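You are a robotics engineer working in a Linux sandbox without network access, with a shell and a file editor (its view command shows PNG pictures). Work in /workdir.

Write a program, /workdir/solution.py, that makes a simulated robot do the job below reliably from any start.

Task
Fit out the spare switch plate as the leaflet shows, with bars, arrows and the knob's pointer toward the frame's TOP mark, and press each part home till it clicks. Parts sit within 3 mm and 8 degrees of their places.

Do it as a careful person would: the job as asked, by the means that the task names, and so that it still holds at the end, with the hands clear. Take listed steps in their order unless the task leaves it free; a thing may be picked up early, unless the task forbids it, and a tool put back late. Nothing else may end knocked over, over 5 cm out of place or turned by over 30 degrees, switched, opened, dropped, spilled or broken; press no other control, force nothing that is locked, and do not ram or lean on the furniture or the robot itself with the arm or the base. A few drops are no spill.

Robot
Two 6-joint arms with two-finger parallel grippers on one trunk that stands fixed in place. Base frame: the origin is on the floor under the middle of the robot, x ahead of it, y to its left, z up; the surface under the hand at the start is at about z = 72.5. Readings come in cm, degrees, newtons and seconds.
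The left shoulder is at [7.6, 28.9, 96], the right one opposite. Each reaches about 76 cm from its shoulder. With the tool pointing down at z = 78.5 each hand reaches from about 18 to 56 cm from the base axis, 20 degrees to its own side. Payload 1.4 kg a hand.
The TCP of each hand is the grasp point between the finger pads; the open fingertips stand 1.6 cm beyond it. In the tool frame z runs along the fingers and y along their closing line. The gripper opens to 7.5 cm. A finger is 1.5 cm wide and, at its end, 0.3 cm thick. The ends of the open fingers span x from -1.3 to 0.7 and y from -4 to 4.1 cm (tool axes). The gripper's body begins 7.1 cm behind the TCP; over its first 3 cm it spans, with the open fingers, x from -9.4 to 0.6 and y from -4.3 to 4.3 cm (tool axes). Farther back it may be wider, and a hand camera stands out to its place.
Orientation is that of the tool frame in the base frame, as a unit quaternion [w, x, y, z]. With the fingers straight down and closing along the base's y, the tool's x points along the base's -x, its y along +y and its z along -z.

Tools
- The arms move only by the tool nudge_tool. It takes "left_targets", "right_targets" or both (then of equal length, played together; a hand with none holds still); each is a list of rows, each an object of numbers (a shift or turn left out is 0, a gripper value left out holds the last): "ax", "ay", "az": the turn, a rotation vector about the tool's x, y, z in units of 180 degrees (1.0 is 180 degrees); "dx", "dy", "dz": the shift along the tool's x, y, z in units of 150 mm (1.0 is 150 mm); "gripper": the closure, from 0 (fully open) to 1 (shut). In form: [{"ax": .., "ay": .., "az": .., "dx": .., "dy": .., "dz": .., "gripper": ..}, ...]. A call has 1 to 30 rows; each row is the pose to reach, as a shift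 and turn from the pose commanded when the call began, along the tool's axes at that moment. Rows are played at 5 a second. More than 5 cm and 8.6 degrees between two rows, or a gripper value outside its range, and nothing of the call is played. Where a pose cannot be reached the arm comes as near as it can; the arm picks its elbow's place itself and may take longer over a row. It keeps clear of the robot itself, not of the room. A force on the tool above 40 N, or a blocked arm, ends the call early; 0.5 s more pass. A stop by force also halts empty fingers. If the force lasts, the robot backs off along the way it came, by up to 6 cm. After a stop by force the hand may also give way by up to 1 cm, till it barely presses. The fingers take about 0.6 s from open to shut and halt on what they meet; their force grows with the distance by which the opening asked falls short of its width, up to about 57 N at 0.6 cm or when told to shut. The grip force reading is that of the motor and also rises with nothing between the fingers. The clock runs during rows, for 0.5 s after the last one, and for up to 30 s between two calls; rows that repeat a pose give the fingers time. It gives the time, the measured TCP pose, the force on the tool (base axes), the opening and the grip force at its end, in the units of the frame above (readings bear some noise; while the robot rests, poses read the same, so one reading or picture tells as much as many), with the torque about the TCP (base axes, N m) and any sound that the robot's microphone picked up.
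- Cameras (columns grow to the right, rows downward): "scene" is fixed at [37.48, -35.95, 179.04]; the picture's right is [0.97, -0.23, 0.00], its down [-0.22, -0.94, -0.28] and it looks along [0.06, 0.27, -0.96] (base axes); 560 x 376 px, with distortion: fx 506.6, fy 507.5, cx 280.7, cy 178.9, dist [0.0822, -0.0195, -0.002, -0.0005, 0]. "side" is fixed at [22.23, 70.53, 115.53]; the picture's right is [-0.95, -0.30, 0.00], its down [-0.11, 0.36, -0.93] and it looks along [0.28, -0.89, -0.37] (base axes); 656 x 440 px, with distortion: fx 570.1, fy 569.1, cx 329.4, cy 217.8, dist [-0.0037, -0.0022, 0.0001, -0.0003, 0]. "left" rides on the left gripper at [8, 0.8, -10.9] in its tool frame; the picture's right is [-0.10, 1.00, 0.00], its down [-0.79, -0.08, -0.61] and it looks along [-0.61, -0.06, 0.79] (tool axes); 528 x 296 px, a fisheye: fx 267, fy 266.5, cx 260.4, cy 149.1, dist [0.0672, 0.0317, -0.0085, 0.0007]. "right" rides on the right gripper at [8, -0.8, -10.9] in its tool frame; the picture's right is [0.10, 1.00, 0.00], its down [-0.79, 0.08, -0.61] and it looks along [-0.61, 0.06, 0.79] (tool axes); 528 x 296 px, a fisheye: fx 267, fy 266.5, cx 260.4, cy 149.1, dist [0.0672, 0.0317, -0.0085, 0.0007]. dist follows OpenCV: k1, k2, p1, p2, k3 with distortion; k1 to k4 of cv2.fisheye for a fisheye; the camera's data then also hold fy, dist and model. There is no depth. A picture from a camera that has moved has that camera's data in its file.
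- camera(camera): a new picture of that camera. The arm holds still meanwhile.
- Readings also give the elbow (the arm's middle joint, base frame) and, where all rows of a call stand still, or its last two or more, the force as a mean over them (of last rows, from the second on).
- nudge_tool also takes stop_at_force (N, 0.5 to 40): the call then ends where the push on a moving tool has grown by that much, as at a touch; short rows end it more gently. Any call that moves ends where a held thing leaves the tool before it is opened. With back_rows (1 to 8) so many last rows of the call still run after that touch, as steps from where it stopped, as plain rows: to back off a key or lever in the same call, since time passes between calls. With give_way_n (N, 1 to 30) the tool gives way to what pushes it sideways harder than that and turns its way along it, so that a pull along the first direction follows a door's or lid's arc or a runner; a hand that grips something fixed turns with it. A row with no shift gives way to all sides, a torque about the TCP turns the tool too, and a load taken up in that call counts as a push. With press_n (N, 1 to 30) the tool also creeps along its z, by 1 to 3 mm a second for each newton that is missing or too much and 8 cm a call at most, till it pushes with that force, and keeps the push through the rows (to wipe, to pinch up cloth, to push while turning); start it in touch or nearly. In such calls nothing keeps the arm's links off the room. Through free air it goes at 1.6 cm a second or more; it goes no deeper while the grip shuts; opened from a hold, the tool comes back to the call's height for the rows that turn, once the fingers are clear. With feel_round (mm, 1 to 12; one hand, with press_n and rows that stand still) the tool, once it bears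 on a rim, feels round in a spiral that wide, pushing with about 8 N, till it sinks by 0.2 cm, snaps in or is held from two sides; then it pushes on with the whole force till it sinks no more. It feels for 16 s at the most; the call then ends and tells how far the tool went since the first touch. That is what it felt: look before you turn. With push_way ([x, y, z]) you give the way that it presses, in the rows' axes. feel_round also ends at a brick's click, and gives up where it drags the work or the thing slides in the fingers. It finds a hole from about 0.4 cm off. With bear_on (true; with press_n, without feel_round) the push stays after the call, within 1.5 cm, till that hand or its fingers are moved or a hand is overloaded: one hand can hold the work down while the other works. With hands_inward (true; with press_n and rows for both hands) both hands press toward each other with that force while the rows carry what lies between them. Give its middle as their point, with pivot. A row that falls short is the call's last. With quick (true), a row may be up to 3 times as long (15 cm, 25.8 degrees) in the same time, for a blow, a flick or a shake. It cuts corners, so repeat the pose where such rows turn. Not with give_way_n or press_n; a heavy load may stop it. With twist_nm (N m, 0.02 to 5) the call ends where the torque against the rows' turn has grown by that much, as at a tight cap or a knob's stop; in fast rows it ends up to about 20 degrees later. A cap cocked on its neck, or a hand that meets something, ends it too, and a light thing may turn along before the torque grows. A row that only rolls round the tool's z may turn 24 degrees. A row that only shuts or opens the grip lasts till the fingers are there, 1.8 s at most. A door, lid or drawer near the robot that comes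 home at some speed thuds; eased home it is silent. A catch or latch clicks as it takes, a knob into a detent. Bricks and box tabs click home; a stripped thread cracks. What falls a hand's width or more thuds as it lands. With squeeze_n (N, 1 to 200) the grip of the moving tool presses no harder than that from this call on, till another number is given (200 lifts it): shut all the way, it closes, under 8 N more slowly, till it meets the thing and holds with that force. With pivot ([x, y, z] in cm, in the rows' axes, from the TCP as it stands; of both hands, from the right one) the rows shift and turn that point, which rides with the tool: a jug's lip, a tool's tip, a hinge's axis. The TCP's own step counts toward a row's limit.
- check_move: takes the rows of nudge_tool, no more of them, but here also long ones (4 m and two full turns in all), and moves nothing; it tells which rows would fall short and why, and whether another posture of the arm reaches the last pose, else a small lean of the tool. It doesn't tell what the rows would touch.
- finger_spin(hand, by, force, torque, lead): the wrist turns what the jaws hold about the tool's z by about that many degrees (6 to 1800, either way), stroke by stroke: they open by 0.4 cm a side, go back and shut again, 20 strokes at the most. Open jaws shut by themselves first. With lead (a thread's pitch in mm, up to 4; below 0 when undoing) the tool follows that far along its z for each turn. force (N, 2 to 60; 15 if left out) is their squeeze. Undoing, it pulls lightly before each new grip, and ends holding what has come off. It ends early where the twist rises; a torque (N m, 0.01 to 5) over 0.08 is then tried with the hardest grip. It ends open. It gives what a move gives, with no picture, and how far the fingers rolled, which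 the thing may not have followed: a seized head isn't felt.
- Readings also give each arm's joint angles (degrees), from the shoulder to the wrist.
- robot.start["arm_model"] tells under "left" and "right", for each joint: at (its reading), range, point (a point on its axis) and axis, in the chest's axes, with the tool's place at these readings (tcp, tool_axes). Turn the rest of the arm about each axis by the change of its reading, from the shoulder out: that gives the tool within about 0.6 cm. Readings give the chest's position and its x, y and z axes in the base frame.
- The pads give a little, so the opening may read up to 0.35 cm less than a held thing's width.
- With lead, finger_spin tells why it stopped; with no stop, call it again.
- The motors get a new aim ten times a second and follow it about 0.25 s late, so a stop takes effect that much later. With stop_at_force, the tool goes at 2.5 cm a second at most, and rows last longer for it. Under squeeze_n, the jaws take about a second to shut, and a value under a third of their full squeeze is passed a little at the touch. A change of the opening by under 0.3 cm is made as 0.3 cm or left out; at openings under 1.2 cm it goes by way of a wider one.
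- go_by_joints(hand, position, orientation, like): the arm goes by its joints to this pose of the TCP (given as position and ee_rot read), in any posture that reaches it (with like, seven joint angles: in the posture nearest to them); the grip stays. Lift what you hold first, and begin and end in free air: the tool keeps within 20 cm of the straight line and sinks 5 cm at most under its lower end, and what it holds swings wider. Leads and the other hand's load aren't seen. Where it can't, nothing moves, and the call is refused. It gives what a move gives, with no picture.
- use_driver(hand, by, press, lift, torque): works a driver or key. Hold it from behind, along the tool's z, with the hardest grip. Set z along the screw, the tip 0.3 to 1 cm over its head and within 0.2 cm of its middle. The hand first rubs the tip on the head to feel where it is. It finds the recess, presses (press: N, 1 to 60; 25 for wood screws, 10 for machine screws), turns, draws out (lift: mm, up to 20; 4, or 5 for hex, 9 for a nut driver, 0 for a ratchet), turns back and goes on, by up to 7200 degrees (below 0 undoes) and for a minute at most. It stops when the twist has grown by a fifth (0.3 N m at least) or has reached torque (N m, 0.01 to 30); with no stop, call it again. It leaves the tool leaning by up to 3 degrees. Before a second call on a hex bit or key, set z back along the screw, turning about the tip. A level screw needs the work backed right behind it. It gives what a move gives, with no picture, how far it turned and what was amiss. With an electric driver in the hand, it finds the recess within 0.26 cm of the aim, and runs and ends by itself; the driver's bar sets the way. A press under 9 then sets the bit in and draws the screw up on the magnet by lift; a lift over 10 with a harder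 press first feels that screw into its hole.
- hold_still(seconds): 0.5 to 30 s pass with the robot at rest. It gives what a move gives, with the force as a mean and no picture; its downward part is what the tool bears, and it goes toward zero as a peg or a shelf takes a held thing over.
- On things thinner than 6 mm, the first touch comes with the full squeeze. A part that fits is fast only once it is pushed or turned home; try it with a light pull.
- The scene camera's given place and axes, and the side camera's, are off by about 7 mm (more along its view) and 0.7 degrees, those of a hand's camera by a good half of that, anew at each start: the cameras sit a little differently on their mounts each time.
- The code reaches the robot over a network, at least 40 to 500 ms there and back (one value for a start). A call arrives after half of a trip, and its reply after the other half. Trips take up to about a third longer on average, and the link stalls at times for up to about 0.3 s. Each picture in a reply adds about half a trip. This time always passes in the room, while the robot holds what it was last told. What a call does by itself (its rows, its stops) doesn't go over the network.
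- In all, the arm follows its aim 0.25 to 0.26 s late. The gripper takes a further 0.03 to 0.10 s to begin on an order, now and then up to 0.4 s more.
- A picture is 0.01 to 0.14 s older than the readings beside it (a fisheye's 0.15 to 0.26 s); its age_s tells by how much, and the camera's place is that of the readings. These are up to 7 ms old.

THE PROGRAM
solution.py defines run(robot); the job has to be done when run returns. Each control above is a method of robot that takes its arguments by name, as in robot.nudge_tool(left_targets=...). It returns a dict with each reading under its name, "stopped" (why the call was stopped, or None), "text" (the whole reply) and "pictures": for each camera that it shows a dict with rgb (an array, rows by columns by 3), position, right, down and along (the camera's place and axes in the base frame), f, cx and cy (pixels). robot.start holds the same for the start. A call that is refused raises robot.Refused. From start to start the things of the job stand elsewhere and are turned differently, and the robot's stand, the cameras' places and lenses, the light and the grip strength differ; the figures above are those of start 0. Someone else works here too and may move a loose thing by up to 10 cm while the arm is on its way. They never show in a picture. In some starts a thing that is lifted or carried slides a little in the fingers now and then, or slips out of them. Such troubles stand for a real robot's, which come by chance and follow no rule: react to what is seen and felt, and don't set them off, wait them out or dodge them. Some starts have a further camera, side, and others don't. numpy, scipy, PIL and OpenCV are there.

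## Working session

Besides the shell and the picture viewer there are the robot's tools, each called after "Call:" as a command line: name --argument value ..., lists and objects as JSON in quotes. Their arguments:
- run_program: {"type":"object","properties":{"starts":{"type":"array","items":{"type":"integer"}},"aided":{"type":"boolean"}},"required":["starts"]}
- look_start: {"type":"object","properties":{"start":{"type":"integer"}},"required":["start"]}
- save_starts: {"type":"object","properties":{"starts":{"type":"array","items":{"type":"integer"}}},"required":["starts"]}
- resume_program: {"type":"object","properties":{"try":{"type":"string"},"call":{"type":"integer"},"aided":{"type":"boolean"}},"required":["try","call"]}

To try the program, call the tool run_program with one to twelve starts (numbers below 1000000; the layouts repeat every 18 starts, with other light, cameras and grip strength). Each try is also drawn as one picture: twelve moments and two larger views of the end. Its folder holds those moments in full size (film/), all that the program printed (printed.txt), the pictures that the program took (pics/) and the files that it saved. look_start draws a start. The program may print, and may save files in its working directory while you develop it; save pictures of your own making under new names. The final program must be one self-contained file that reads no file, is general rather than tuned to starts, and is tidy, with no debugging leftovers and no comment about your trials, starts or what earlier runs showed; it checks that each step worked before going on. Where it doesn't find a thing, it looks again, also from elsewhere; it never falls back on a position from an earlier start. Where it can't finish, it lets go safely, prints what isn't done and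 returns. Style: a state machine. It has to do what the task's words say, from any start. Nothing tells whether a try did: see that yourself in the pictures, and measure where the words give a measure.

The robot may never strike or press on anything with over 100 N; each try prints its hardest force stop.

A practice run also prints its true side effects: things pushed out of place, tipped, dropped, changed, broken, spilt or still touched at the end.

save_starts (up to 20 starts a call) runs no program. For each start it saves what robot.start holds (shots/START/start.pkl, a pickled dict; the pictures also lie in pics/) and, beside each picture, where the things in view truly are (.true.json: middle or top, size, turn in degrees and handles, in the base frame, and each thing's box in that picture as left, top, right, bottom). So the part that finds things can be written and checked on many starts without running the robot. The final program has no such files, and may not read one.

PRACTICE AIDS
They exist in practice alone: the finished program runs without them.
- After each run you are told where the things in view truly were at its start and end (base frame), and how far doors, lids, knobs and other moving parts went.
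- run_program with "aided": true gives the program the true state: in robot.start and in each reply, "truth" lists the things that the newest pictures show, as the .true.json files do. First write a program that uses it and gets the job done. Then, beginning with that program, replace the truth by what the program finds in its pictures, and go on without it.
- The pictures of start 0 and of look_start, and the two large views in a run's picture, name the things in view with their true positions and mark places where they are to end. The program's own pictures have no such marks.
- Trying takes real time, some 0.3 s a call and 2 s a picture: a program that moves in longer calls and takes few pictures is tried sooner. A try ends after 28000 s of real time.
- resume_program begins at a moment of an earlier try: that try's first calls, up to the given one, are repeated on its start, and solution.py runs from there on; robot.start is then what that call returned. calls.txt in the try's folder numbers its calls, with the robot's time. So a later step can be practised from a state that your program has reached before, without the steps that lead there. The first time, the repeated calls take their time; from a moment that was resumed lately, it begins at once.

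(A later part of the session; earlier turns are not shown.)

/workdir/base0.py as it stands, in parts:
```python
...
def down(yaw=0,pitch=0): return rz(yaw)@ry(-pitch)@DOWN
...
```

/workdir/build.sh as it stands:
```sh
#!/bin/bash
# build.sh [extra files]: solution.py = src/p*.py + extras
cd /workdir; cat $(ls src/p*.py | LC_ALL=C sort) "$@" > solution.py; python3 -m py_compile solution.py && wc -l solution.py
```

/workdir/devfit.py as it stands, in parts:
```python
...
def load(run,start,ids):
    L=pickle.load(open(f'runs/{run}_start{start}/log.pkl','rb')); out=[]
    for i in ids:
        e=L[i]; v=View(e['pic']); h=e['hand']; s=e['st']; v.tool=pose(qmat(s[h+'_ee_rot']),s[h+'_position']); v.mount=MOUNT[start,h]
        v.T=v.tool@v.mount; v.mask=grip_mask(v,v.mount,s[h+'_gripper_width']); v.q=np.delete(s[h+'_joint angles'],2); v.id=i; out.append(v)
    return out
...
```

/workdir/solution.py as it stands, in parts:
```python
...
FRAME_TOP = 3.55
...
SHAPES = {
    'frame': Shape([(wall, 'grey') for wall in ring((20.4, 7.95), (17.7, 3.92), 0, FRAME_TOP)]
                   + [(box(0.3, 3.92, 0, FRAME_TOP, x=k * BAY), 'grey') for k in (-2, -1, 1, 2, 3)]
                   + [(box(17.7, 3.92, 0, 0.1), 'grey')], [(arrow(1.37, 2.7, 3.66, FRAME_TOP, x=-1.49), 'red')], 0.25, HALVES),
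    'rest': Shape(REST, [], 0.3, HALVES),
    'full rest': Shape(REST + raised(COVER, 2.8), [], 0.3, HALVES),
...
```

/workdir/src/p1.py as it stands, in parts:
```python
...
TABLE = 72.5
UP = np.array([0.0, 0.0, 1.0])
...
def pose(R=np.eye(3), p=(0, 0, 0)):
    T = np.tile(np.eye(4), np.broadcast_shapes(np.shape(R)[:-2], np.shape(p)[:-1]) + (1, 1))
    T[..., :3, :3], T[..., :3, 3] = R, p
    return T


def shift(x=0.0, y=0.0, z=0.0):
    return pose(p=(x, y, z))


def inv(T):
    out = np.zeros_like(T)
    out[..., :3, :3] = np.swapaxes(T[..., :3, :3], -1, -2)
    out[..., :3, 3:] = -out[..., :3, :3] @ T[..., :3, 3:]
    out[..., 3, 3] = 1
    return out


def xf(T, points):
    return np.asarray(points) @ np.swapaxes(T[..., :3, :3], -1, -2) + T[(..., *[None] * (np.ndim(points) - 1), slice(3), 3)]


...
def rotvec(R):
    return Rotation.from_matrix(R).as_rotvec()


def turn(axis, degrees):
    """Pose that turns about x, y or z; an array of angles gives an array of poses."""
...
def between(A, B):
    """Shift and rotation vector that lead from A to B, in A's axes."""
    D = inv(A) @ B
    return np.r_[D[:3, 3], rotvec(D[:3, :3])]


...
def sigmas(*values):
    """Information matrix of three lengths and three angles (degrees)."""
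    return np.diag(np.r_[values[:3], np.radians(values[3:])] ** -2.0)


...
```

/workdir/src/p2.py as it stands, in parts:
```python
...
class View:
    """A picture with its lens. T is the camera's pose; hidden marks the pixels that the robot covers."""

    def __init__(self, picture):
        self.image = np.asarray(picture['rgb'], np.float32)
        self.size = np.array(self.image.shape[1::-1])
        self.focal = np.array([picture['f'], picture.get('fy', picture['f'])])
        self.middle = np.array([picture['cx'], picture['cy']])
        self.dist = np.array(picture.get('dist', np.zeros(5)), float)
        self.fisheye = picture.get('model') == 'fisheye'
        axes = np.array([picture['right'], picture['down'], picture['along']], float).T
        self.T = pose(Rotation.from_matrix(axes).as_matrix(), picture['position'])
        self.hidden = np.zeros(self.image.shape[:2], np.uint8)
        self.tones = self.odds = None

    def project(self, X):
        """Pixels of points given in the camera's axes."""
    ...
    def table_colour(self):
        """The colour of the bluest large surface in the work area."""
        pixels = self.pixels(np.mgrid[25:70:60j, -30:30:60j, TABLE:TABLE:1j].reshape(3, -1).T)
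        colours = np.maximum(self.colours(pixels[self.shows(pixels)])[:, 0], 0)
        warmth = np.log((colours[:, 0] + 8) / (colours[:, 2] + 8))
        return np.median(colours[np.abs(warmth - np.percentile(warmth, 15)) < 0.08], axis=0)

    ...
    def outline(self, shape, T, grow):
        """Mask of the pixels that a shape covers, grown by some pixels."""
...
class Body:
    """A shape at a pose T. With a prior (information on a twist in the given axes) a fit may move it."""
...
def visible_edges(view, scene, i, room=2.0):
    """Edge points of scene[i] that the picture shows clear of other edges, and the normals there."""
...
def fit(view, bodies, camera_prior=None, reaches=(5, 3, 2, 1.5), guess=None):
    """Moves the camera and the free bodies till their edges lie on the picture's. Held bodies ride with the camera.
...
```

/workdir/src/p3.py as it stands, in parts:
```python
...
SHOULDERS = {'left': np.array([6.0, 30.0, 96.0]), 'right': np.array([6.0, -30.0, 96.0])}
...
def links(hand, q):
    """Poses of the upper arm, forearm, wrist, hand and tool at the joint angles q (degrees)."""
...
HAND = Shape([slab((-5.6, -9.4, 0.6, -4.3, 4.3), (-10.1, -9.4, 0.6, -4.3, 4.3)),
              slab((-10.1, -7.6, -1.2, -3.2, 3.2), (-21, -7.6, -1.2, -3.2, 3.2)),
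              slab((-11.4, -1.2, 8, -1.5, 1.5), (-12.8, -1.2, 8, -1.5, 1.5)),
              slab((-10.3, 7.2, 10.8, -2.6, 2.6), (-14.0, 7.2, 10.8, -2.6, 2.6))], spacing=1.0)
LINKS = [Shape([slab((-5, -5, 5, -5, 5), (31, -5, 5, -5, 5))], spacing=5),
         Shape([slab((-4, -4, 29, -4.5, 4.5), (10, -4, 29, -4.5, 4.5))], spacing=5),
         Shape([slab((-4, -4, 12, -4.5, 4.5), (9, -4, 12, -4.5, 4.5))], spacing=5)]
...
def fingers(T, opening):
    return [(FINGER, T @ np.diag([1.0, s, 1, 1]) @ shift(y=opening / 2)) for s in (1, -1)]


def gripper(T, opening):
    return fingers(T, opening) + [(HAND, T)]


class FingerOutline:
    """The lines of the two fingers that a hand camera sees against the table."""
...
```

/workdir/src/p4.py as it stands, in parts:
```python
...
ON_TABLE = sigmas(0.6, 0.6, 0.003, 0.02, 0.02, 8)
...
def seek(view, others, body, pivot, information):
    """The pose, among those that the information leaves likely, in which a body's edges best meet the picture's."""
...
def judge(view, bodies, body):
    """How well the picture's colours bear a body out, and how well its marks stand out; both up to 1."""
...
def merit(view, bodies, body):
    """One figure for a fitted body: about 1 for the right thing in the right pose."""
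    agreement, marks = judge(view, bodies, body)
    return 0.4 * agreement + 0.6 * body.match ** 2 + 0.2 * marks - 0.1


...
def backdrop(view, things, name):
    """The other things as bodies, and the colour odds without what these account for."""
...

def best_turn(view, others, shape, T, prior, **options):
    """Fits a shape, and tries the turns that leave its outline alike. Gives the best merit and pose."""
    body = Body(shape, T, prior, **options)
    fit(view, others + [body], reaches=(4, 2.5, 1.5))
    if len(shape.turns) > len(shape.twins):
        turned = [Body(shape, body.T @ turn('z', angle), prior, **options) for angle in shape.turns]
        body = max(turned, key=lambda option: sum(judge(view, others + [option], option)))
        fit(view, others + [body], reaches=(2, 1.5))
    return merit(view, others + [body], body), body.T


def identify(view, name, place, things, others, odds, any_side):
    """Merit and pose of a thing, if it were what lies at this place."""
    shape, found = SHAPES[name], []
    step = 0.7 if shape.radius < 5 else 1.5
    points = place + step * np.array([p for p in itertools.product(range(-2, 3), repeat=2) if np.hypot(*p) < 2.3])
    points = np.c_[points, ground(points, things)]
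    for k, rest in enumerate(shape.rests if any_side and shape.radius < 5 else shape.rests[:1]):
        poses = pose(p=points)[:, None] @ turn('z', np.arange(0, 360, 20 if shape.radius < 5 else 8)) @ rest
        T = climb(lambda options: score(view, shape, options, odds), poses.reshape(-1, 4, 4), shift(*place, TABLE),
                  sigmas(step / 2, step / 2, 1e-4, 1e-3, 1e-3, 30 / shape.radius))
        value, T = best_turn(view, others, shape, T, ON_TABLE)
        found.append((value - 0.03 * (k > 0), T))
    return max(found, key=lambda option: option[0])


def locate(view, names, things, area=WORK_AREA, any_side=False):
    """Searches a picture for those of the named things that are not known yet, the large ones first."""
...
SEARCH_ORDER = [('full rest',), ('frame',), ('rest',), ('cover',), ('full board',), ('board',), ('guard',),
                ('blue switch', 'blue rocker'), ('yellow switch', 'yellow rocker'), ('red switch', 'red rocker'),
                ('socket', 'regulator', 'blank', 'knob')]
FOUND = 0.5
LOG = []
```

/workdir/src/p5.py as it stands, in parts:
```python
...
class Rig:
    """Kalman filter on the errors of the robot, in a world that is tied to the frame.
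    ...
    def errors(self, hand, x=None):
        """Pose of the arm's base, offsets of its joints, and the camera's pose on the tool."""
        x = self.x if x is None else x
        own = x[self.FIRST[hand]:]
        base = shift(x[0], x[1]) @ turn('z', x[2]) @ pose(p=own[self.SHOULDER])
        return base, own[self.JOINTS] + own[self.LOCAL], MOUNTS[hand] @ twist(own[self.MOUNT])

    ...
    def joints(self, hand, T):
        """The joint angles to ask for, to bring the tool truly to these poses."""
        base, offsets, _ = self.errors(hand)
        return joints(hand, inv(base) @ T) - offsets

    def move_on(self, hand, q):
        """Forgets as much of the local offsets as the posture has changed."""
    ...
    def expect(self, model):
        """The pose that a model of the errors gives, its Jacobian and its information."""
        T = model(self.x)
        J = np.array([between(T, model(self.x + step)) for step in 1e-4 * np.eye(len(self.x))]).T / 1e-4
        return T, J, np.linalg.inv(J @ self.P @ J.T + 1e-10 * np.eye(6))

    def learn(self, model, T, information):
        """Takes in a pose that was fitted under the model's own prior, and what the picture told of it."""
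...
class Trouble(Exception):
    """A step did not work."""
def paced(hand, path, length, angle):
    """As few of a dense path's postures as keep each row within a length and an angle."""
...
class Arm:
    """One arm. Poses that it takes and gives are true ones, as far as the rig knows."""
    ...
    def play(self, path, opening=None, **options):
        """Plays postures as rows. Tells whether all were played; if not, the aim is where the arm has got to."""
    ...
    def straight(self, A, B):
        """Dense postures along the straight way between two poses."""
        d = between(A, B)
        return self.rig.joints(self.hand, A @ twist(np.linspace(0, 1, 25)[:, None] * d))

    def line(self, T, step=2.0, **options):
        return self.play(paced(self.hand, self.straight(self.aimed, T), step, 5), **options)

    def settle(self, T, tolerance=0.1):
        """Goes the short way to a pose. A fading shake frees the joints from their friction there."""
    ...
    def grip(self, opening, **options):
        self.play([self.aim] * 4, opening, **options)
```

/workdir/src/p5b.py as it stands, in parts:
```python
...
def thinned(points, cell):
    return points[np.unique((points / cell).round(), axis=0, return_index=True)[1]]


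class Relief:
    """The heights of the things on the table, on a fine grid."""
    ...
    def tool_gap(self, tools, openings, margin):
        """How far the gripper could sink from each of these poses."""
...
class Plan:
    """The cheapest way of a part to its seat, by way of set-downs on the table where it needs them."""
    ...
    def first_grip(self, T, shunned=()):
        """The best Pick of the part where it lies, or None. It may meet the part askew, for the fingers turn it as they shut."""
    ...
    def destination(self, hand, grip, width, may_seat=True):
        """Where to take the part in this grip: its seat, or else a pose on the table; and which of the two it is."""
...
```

View /workdir/v/a.png

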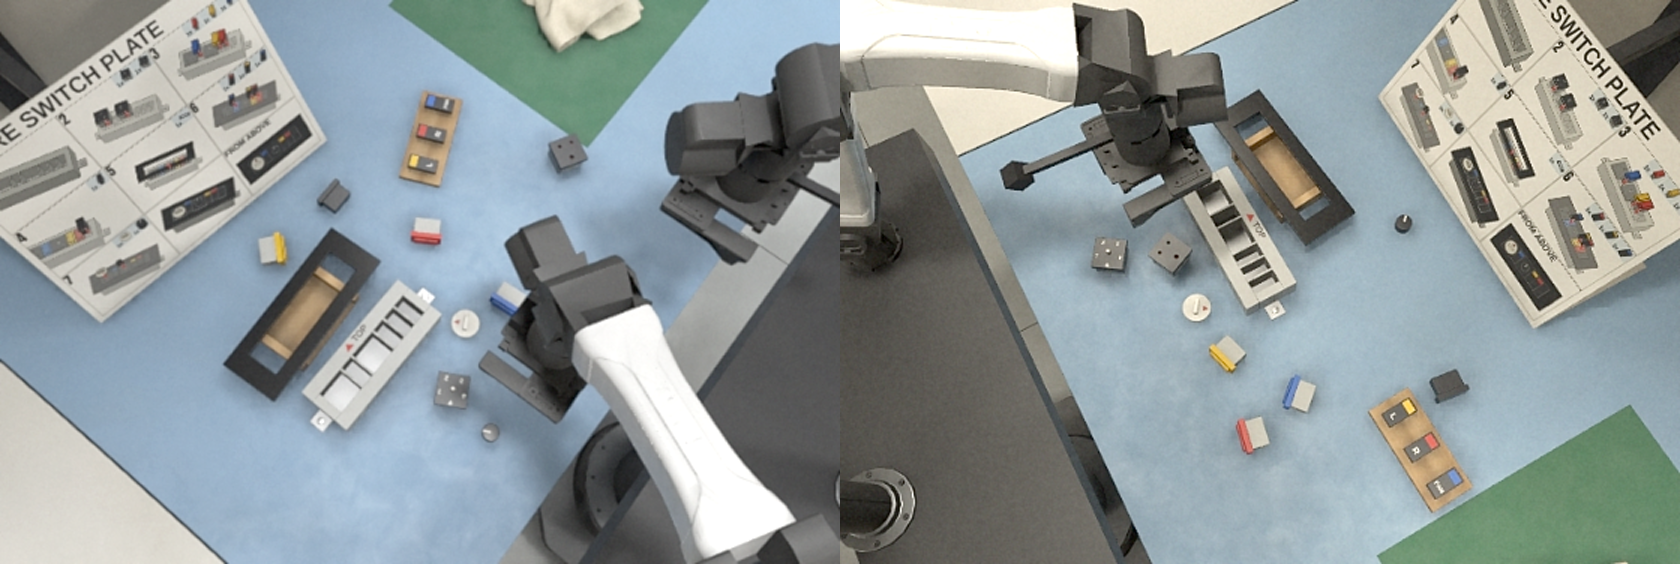

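```bash
cd /workdir; python3 - <<'E'
s=open('src/p2.py').read()
s=s.replace("        self.tones = self.odds = None\n","        self.tones = self.odds = self.prior = None\n")
s=s.replace('"""A picture with its lens. T is the camera\'s pose; hidden marks the pixels that the robot covers."""','"""A picture with its lens. T is the camera\'s pose, prior what is known of it; hidden marks what the robot covers."""')
open('src/p2.py','w').write(s)
s=open('src/p4.py').read()
a=s.index("def best_turn"); b=s.index("def identify")
s=s[:a]+'''def best_turn(view, others, shape, T, prior, **options):
    """Fits a shape, and tries the turns that leave its outline alike. Gives the best merit and pose."""
    body, expected = Body(shape, T, prior, **options), view.T
    leeway = None if view.prior is None or body.held else view.prior / 4
    fit(view, others + [body], leeway, (4, 2.5, 1.5))
    if len(shape.turns) > len(shape.twins):
        turned = [Body(shape, body.T @ turn('z', angle), prior, **options) for angle in shape.turns]
        body = max(turned, key=lambda option: sum(judge(view, others + [option], option)))
        fit(view, others + [body], leeway, (2, 1.5))
    value, view.T = merit(view, others + [body], body), expected
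    return value, body.T


'''.replace('leeway','slack')+s[b:]
open('src/p4.py','w').write(s)
E
cat > src/p6.py <<'E'


# ---------------------------------------------------------------- what stands where

DOWN = turn('y', 180)
PARKED = [np.array([58.0, 0, 103, 74, 0, 0]), np.array([90.0, 0, 103, 74, 0, 0])]
SEATED = sigmas(0.04, 0.04, 0.04, 0.3, 0.3, 0.4)
Held = collections.namedtuple('Held', 'arm name T width')


def clear_of_stand(T):
    """Whether the gripper keeps away from the shelf that the robot stands on."""
    corners = xf(T, HAND.corners)
    return ((corners[..., 0] > 18) | (corners[..., 2] > 97)).all(-1)


class Bench:
    """The robot's two arms, and the poses of the things as its cameras last showed them."""

    def __init__(self, robot):
        self.robot, self.rig = robot, Rig()
        self.arms = {hand: Arm(robot, self.rig, hand) for hand in SHOULDERS}
        self.things, self.seated, self.table_colours = {}, [], {}
        self.held, self.scene_error = None, np.eye(4)

    def relief(self, *but):
        return Relief([(SHAPES[name], T) for name, T in self.things.items() if name not in but])

    def middle(self, name):
        return xf(self.things[name], SHAPES[name].centre)

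    # moving through free air

    def route(self, arm, q):
        """Dense postures to a posture: up, over the things by the joints, and down."""
        poses, relief = self.rig.tool(arm.hand, np.linspace(arm.aim, q, 80)), self.relief()
        gap = np.minimum(relief.tool_gap(poses, 7.5, 1.5), relief.tool_gap(poses, 2.5, 1.5))
        if self.held and self.held.arm is arm:
            gap = np.minimum(gap, relief.gap(xf(poses @ self.held.T, thinned(SHAPES[self.held.name].edge, 0.5)), 1.5))
        steps = np.arange(len(poses))
        lift = np.max(1.3 - gap - 0.1 * np.maximum(np.abs(steps - steps[:, None]) - 8, 0), axis=1, initial=0)
        over = pose(p=lift[:, None] * UP) @ poses
        return np.vstack([arm.straight(poses[0], over[0]), self.rig.joints(arm.hand, over), arm.straight(over[-1], poses[-1])])

    def go(self, arm, q, opening=None):
        path = paced(arm.hand, self.route(arm, q), 2.2 if self.held else 3.0, 7.5)
        if not arm.play(np.vstack([path, q, q]), opening):
            raise Trouble(f'the {arm.hand} arm was held up on its way')

    def park(self, arm, k=0):
        q = PARKED[k] * [np.sign(SHOULDERS[arm.hand][1]), 1, 1, 1, 1, 1]
        if np.abs(q - arm.aim).max() > 5:
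            self.go(arm, q)

    def travel(self, arm, q, opening=None):
        """Takes an arm to a posture, after the other arm has made way."""
        for other in self.arms.values():
            if other is not arm and other.aim[0] * np.sign(SHOULDERS[other.hand][1]) < 45:
                self.park(other)
        self.go(arm, q, opening)

    def viewpoint(self, point, arms, distance=19.0, heading=None, steepness=60):
        """The arm and the posture from which a hand camera has the best view of a point."""
        yaw, pitch, offset, away = np.array(list(itertools.product(range(-135, 136, 15), range(-30, 51, 10), (0, 8),
                                                                   distance + np.arange(0, 40, 3)))).T
        options, relief = [], self.relief()
        for arm in arms:
            tools = turn('z', yaw) @ turn('y', -pitch) @ DOWN
            cameras = tools @ self.rig.errors(arm.hand)[2]
            sight = (cameras @ turn('x', offset))[:, :3, 2]
            tools[:, :3, 3] = point - sight * away[:, None] - cameras[:, :3, 3]
            q = self.rig.joints(arm.hand, tools)
            cost = away + 0.15 * np.abs(np.degrees(np.arcsin(-sight[:, 2])) - steepness) + 0.01 * np.abs(q - arm.aim).sum(1)
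            if heading is not None:
                cost += 0.2 * np.abs(yaw - heading)
            good = np.flatnonzero((leeway(q) > 6) & clear_of_stand(tools) & (tools[:, 2, 3] > TABLE + 6.5))
            good = good[relief.tool_gap(tools[good], 7.5, 1.5) > 2]
            options += [(cost[k], arm, q[k]) for k in good]
        if not options:
            raise Trouble('no hand camera can see the place')
        return min(options, key=lambda option: option[0])[1:]

    # looking

    def picture(self, camera):
        return View(self.robot.camera(camera=camera)['pictures'][camera])

    def sort_colours(self, camera, view):
        if camera not in self.table_colours:
            self.table_colours[camera] = view.table_colour()
        view.sort_colours(self.table_colours[camera])

    def scene_view(self):
        view = self.picture('scene')
        view.T = view.T @ self.scene_error
        for hand, arm in self.arms.items():
            for shape, T in gripper(arm.tool, 7.5) + list(zip(LINKS, links(hand, arm.q))):
                view.hidden |= view.outline(shape, T, 8)
        self.sort_colours('scene', view)
        return view

    def level_scene(self, view):
        """Corrects the scene camera's pose by the things that lie flat in its picture."""
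        given = view.T
        bodies = {name: Body(SHAPES[name], T, ON_TABLE) for name, T in self.things.items()}
        fit(view, list(bodies.values()), sigmas(0.5, 0.5, 1.0, 0.5, 0.5, 0.5), (2.5, 2, 1.5, 1.5))
        self.scene_error = self.scene_error @ inv(given) @ view.T
        self.things.update({name: body.T for name, body in bodies.items()})

    def hand_view(self, arm):
        """A picture of a hand camera, at the pose that the rig expects, with the gripper masked."""
        view = self.picture(arm.hand)
        self.rig.move_on(arm.hand, arm.q)
        view.T, _, view.prior = self.rig.expect(functools.partial(self.rig.camera, arm.hand, arm.q))
        for shape, T in fingers(arm.tool, arm.opening):
            view.hidden |= view.outline(shape, T, 3)
        view.hidden[int(0.79 * view.size[1]):] = 1
        self.sort_colours(arm.hand, view)
        return view

    def anchors(self, but=None):
        """The frame and what sits in it."""
        return {name: Body(SHAPES[name], self.things[name], None if name == 'frame' else SEATED)
                for name in ['frame'] + self.seated if name != but}

    def refine(self, arm, view, bodies, reaches=(5, 3, 2, 1.5), guess=None):
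        """Fits the hand camera and the bodies together; the rig learns from it if their edges were found."""
        information = fit(view, bodies, view.prior, reaches, guess)
        points = sum(body.points for body in bodies)
        good = points > 30 and sum(body.match * body.points for body in bodies) > 0.5 * points
        if good:
            self.rig.learn(functools.partial(self.rig.camera, arm.hand, arm.q), view.T, information)
        return good

    def measure_mount(self, arm):
        """Finds how the hand camera sits on the tool, from the outline of the fingers."""
        def model(x):
            return self.rig.errors(arm.hand, x)[2]

        for opening, reaches in ((7.5, (14, 10, 6, 4, 3, 2, 2)), (2.0, (7, 5, 3, 2, 2)), (4.5, (5, 3, 2, 2))):
            arm.grip(opening)
            view = self.picture(arm.hand)
            view.T, _, prior = self.rig.expect(model)
            body = Body(FingerOutline(arm.opening), np.eye(4))
            information = fit(view, [body], prior, reaches)
            if body.match > 0.5:
                self.rig.learn(model, view.T, information)

    def sight_frame(self, arm, heading, steepness):
        """Looks at the frame, to learn the arm's errors. Tells whether it was seen."""
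        frame = self.things['frame']
        self.travel(*self.viewpoint(frame[:3, 3] + FRAME_TOP * UP, [arm], 22.0, heading, steepness), 7.5)
        view = self.hand_view(arm)
        body, expected, tries = Body(SHAPES['frame'], frame), view.T, []
        while len(tries) < 5 and body.match < 0.75:
            fit(view, [body], view.prior, (4, 3, 2, 1.5), frame @ inv(seek(view, [], body, expected, view.prior)) @ expected)
            tries.append((body.match, view.T))
            view.T = expected
        match, camera = max(tries, key=lambda entry: entry[0])
        return match > 0.68 and self.refine(arm, view, [body], (2, 1.5), camera)

    def observe(self, arm, name, afresh):
        """Measures a loose thing, where it is taken to be, with a hand camera. Tells whether it is there.

        Afresh, it may also lie on another side or prove to be one of the things that look like it.
        """
        view, shape, middle = self.hand_view(arm), SHAPES[name], self.middle(name)
        others, odds = backdrop(view, self.things, name)
        T = seek(view, others, Body(shape, self.things[name]), shift(*middle), sigmas(0.5, 0.5, 0.003, 0.02, 0.02, 18 / shape.radius))
        options = [(*best_turn(view, others, shape, T, ON_TABLE), name)]
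        if afresh:
            group = next(group for group in SEARCH_ORDER if name in group)
            options += [(*identify(view, other, middle[:2], self.things, others, odds, True), other)
                        for other in group if other not in self.seated]
        value, T, found = max(options, key=lambda option: option[0])
        LOG.append(('observe', name, [(o[2], round(float(o[0]), 2)) for o in options]))
        del self.things[name]
        if value > FOUND:
            body = Body(SHAPES[found], T, ON_TABLE)
            self.refine(arm, view, [body] + list(self.anchors().values()), (4, 3, 2, 1.5))
            self.things[found] = body.T
        return name in self.things

    def gauge(self, view, others, spread):
        """Measures how the held thing sits in the fingers. Gives the merit of that."""
        arm, name, T, _ = self.held
        tool, prior = view.T @ inv(self.rig.errors(arm.hand)[2]), sigmas(*np.multiply([0.3, 0.12, 0.3, 2.5, 5, 2.5], spread))
        T = seek(view, others, Body(SHAPES[name], tool @ T), tool @ shift(z=1), prior)
        value, T = best_turn(view, others, SHAPES[name], T, prior, axes=tool[:3, :3], held=True)
        self.held = self.held._replace(T=inv(tool) @ T)
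        return value

    def watch(self, arm):
        """Measures the held thing and the frame against each other. Gives the shares of their edges that were found."""
        view, anchors = self.hand_view(arm), self.anchors()
        body = Body(SHAPES[self.held.name], arm.tool @ self.held.T, sigmas(0.08, 0.08, 0.08, 1, 1, 1), held=True)
        good = self.refine(arm, view, [body] + list(anchors.values()), (4, 3, 2, 1.5))
        self.held = self.held._replace(T=self.rig.errors(arm.hand)[2] @ inv(view.T) @ body.T)
        LOG.append(('watch', good, round(float(body.match), 2), body.points, [(n, round(float(b.match), 2), b.points) for n, b in anchors.items() if b.points]))
        return good
E
cat > x/rec.py <<'E'

import pickle, time, os
np.set_printoptions(precision=2,suppress=True,linewidth=200)
S6=np.array([1,1,1,57.3,57.3,57.3])
def flush():
    for l in LOG: print(*l)
    LOG.clear()
def say(*a): flush(); print(*a)
class Recorder:
    """dev only"""
    def __init__(s,robot): s.r=robot; s.start=robot.start; s.Refused=robot.Refused; s.n=0; s.log=[]
    def __getattr__(s,n):
        def call(**kw):
            r=getattr(s.r,n)(**kw); s.n+=1; s.log.append((n,kw,{k:v for k,v in r.items() if k!='pictures'})); return r
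        return call
    def save(s): pickle.dump(s.log,open('rec.pkl','wb'))
def bright(img): return (np.clip(img[...,::-1]/255*1.4,0,1)**.75*255).astype(np.uint8)
def overlay(view,items,scale=2):
    im=cv2.resize(bright(view.image),None,fx=scale,fy=scale,interpolation=cv2.INTER_CUBIC); scene=[(s,inv(view.T)@T) for s,T in items]
    for i,(sh,T) in enumerate(scene):
        idx,n=visible_edges(view,scene,i,.3)
        for u in view.project(xf(T,sh.edge[idx])): cv2.circle(im,tuple(np.round(((u+.5)*scale-.5)*8).astype(int)),5,(0,255,0) if i==0 else (0,0,255),-1,cv2.LINE_AA,3)
    return im
_refine=Bench.refine
def refine(s,arm,view,bodies,*a,**k):
    g=_refine(s,arm,view,bodies,*a,**k); cv2.imwrite(f'o{s.robot.n:03d}.jpg',overlay(view,[(b.shape,b.T) for b in bodies])[:470,150:900]); return g
Bench.refine=refine
def keep(b,tag):
    h=b.held and (b.held.arm.hand,)+tuple(b.held[1:])
    pickle.dump((b.things,b.seated,b.table_colours,b.scene_error,b.rig.__dict__,h,{k:a.aim for k,a in b.arms.items()}),open(f'state_{tag}.pkl','wb')); say('STATE',tag,'call',b.robot.n)
def restore(b,path):
    b.things,b.seated,b.table_colours,b.scene_error,d,h,aims=pickle.load(open(path,'rb')); b.rig.__dict__.update(d)
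    b.held=h and Held(b.arms[h[0]],*h[1:])
    for k,a in b.arms.items(): a.aim=aims[k]
def werr(A,B):
    """B relative to A in world axes"""
    return np.r_[B[:3,3]-A[:3,3],np.degrees(rotvec(B[:3,:3]@A[:3,:3].T))]
def startup(b):
    for arm in b.arms.values(): b.measure_mount(arm); b.park(arm)
    v=b.scene_view(); locate(v,[n for n in SHAPES if 'full' not in n],b.things); b.level_scene(v); say([(n,round(float(v),2)) for n,v in LOG]) if not LOG else LOG.clear()
    for arm in b.arms.values():
        s=np.sign(SHOULDERS[arm.hand][1])
        say(arm.hand,[b.sight_frame(arm,heading,steep) for heading,steep in ((-80*s,50),(-20*s,60),(30*s,70),(-40*s,35))])
    say(b.rig.x[:3],list(b.things))
E
cat > x/e4.py <<'E'
def info(arm,T,tag):
    say('  ',tag,'err',werr(T,arm.tool),'lag',arm.q-arm.aim,'F',arm.reply[arm.hand+'_contact_force'],'w',arm.opening,arm.reply['stopped'],arm.reply.get('sound',''))
def fetch(b,name):
    arm,q=b.viewpoint(b.middle(name),b.arms.values()); b.travel(arm,q,7.5); assert b.observe(arm,name,True)
    st=LEAFLET[name]; plan=Plan(b.rig,name,b.things,b.things[st.base]@shift(*st.place)); pick=plan.first_grip(b.things[name])
    arm=b.arms[pick.hand]; say(name,pick.hand,pick.width,b.rig.joints(pick.hand,pick.tool))
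    b.travel(arm,b.rig.joints(pick.hand,shift(z=4.5)@pick.tool),7.5); before=b.things[name]; assert b.observe(arm,name,False)
    say('moved',werr(before,b.things[name])); tool=b.things[name]@inv(before)@pick.tool
    arm.grip(min(pick.width+2,7.5)); arm.settle(shift(z=3)@tool); info(arm,shift(z=3)@tool,'settled')
    arm.line(tool,1.0); info(arm,tool,'down')
    for k in range(2):
        arm.aim=arm.q; arm.line(tool); info(arm,tool,'again')
    arm.grip(0); info(arm,tool,'shut'); T=inv(arm.tool)@b.things.pop(name); b.held=Held(arm,name,T,arm.opening)
    arm.line(shift(z=4)@tool); info(arm,shift(z=4)@tool,'up'); view=b.hand_view(arm); val=b.gauge(view,[],1); say('gauge',val,between(T,b.held.T)*S6,'vs grip',between(inv(pick.grip),b.held.T)*S6)
    cv2.imwrite(f'g{b.robot.n:03d}.jpg',overlay(view,[(SHAPES[name],arm.tool@b.held.T)])[:470,150:900])
    return plan,arm
def hover(b,plan,arm,name):
    D,final=plan.destination(arm.hand,inv(b.held.T),b.held.width); assert final; st=LEAFLET[name]
    b.travel(arm,b.rig.joints(arm.hand,shift(z=st.depth+2)@D@inv(b.held.T))); b.watch(arm)
    for k in range(4):
        goal=shift(z=st.depth+.5)@D; arm.settle(goal@inv(b.held.T)); info(arm,goal@inv(b.held.T),'hover'); b.watch(arm); say('part off',werr(goal,arm.tool@b.held.T))
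    return D
def run(robot):
    robot=Recorder(robot)
    try:
        b=Bench(robot); startup(b); keep(b,'cal')
        name='regulator'; plan,arm=fetch(b,name); D=hover(b,plan,arm,name); keep(b,'hover')
        for z in (2.3,2.0,1.5,1.0):
            goal=shift(z=z)@D@inv(b.held.T); arm.line(goal,.5); info(arm,goal,f'z{z}')
        b.watch(arm); say('part off',werr(D,arm.tool@b.held.T)); say(arm.reply['text'])
    finally: flush(); robot.save()
E
./build.sh x/rec.py x/e4.py
```

```text
1395 solution.py
```

Call:
run_program --starts '[0]'

```text
start 0: the program ran to its end; ended at 138 s after 68 calls; force stops 0; side effects: regulator module is still touched; picture: runs/009_start0/film.png
truly, at the start (base frame, cm): socket module middle [68.8, -11.0, 74.1], turned -146.0 degrees; fan regulator middle [50.2, 25.3, 74.5], turned 58.0 degrees; blank module middle [50.5, -18.2, 73.5], turned 106.0 degrees; blue switch module middle [31.9, -9.7, 73.5], turned 118.0 degrees; blue barred rocker middle [61.3, -34.3, 74.6], turned -75.0 degrees; yellow switch module middle [59.7, -16.2, 73.5], turned -145.0 degrees; yellow barred rocker middle [58.6, -24.2, 74.6], turned -75.0 degrees; red switch module middle [37.7, -25.4, 73.5], turned -12.0 degrees; red barred rocker middle [59.9, -29.3, 74.6], turned -75.0 degrees; regulator knob middle [39.6, -0.6, 73.2], turned -130.0 degrees; socket guard middle [47.3, -36.2, 73.6], turned -168.0 degrees; plate cover middle [63.3, 7.1, 75.7], turned -81.0 degrees; cover rest middle [63.3, 7.1, 73.9], turned -81.0 degrees; cream towel middle [61.4, -58.7, 74.3], its own corners [[50.8, -63.3, 73.0], [60.0, -66.4, 73.0], [73.3, -70.0, 72.9], [52.8, -59.1, 78.2]], 32% lying open
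truly, at the end (base frame, cm): socket module middle [68.8, -11.0, 74.1], turned -146.0 degrees; fan regulator middle [47.9, 7.6, 78.5], turned -90.0 degrees; blank module middle [50.5, -18.2, 73.5], turned 106.0 degrees; blue switch module middle [31.9, -9.7, 73.5], turned 118.0 degrees; blue barred rocker middle [61.3, -34.3, 74.6], turned -75.0 degrees; yellow switch module middle [59.7, -16.2, 73.5], turned -145.0 degrees; yellow barred rocker middle [58.6, -24.2, 74.6], turned -75.0 degrees; red switch module middle [37.7, -25.4, 73.5], turned -12.0 degrees; red barred rocker middle [59.9, -29.3, 74.6], turned -75.0 degrees; regulator knob middle [39.6, -0.6, 73.2], turned -130.0 degrees; socket guard middle [47.3, -36.2, 73.6], turned -168.0 degrees; plate cover middle [63.3, 7.1, 75.7], turned -81.0 degrees; cover rest middle [63.3, 7.1, 73.9], turned -81.0 degrees; rocker board middle [59.9, -29.3, 73.5], turned -75.0 degrees; switch plate leaflet middle [86.1, -6.1, 85.8], turned -82.0 degrees
0.06 -0.26  0.25 -0.18] F [1.1, 0.0, 0.7] w 4.42 None 
   up err [-0.15 -0.06 -0.5   0.17  0.5   0.09] lag [-0.13  0.58  0.16 -0.25  0.16 -0.22] F [7.8, 0.8, -3.1] w 4.42 None 
gauge 0.8325719600441408 [-0.19 -0.1  -0.03 -0.81  0.32 -0.66] vs grip [-0.22 -0.06  0.09 -0.85  0.58 -0.75]
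watch True 0.81 173 [('frame', 0.88, 252)]
   hover err [-0.08  0.09 -0.13  0.06  0.13  0.04] lag [0. 0. 0. 0. 0. 0.] F [-4.2, 2.4, -0.3] w 4.42 None 
watch True 0.91 180 [('frame', 0.9, 275)]
part off [-0.09 -0.09 -0.15 -0.24 -0.75  0.45]
   hover err [-0.   -0.07 -0.05  0.15 -0.02  0.12] lag [0. 0. 0. 0. 0. 0.] F [1.0, -0.9, -0.1] w 4.42 None 
watch True 0.9 184 [('frame', 0.87, 279)]
part off [-0.03  0.06 -0.08  0.27  0.05  0.15]
   hover err [ 0.02 -0.11  0.2  -0.06 -0.44 -0.33] lag [0. 0. 0. 0. 0. 0.] F [0.0, -0.8, -0.2] w 4.42 None 
watch True 0.87 191 [('frame', 0.89, 283)]
part off [ 0.11 -0.11  0.25 -0.03 -0.82 -0.05]
   hover err [-0.12 -0.05 -0.09  0.21  0.24  0.03] lag [0. 0. 0. 0. 0. 0.] F [1.7, -0.4, -0.4] w 4.42 None 
watch True 0.85 179 [('frame', 0.92, 279)]
part off [-0.13 -0.03 -0.09  0.27  0.19 -0.02]
STATE hover call 63
   z2.3 err [ 0.06 -0.12  0.25 -0.21 -0.13  0.07] lag [-0.03 -0.12 -0.39  0.28 -0.11 -0.11] F [0.3, -0.4, 1.1] w 4.42 None 
   z2.0 err [ 0.04 -0.05  0.38 -0.3  -0.05  0.08] lag [ 0.05 -0.35 -0.26  0.41 -0.22 -0.02] F [-0.2, -1.0, 0.5] w 4.42 None 
   z1.5 err [ 0.06 -0.05  0.85 -0.22 -0.13  0.07] lag [ 0.02 -0.68 -0.71  1.16 -0.11 -0.05] F [1.0, -1.5, 1.8] w 4.42 None 
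   z1.0 err [ 0.03 -0.11  1.35 -0.37 -0.3   0.08] lag [-0.04 -1.36 -0.6   1.5  -0.16 -0.11] F [8.3, -4.9, 3.1] w 4.42 None 
watch True 0.88 183 [('frame', 0.9, 279)]
part off [-0.02 -0.2   2.39 -0.4  -0.28  0.01]
t: 137.5
left_position: [47.83, 6.95, 80.07]
left_ee_rot: [0.016, 0.707, 0.707, -0.01]
left_contact_force: [8.3, -4.9, 3.1]
left_ft_torque: [-0.07, 0.02, -0.01]
left_gripper_width: 4.42
left_grip_force: 56.5
left_joint angles: [32.8, 59.3, 0.0, 56.3, 62.8, 88.5, -57.2]
left_elbow: [26.79, 16.58, 109.5]
right_position: [18.9, -50.33, 98.39]
right_ee_rot: [0.022, 0.485, 0.874, -0.013]
right_contact_force: [0.1, -1.1, 0.1]
right_ft_torque: [0.02, 0.0, 0.01]
right_gripper_width: 7.46
right_grip_force: 0.2
right_joint angles: [-57.6, -0.1, 0.0, 103.4, 73.7, 90.1, 0.4]
right_elbow: [7.11, -31.7, 122.41]
left joints allow a turn about the tool's z of: [60.0, -180.0]
chest position: [-0.01, 0.01, 96.0]
chest axes: [[1.0, 0.0, 0.0001], [0.0, 1.0, 0.0], [-0.0001, 0.0, 1.0]]
```

```bash
cd /workdir; ls; ls src x runs; wc -l src/*.py x/*.py; cat build.sh
```

```text
__pycache__
base0.py
build.sh
cam8.pkl
camposes.pkl
colstat.py
dev.py
devfit.py
f1.py
f2.py
f3.py
finger.npy
fit_fingers.py
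gb.pkl
gb.py
geo.py
kin_test.py
layouts.pkl
leaf.py
mkframes.py
mont.py
mont2.py
mounts.pkl
o1.txt
o2.txt
pics
runs
scenecam.pkl
shots
show.py
solution.py
src
start0
t1.py
t10.py
t11.py
t12.py
t13.py
t2.py
t3.py
t4.py
t5.py
t6.py
t7.py
t8.py
t9.py
tp.py
tq.py
v
x
runs:
002_start0
003_start0
004_start0
005_start12
006_start0
007_start0
007_start12
007_start7
008_start0
009_start0

src:
p1.py
p1b.py
p2.py
p3.py
p4.py
p5.py
p5b.py
p6.py

x:
e1.py
e2.py
e3.py
e4.py
rec.py
  218 src/p1.py
   71 src/p1b.py
  236 src/p2.py
   88 src/p3.py
  187 src/p4.py
  136 src/p5.py
  184 src/p5b.py
  200 src/p6.py
   27 x/e1.py
   17 x/e2.py
   16 x/e3.py
   31 x/e4.py
   44 x/rec.py
 1455 total
#!/bin/bash
# build.sh [extra files]: solution.py = src/p*.py + extras
cd /workdir; cat $(ls src/p*.py | LC_ALL=C sort) "$@" > solution.py; python3 -m py_compile solution.py && wc -l solution.py
```

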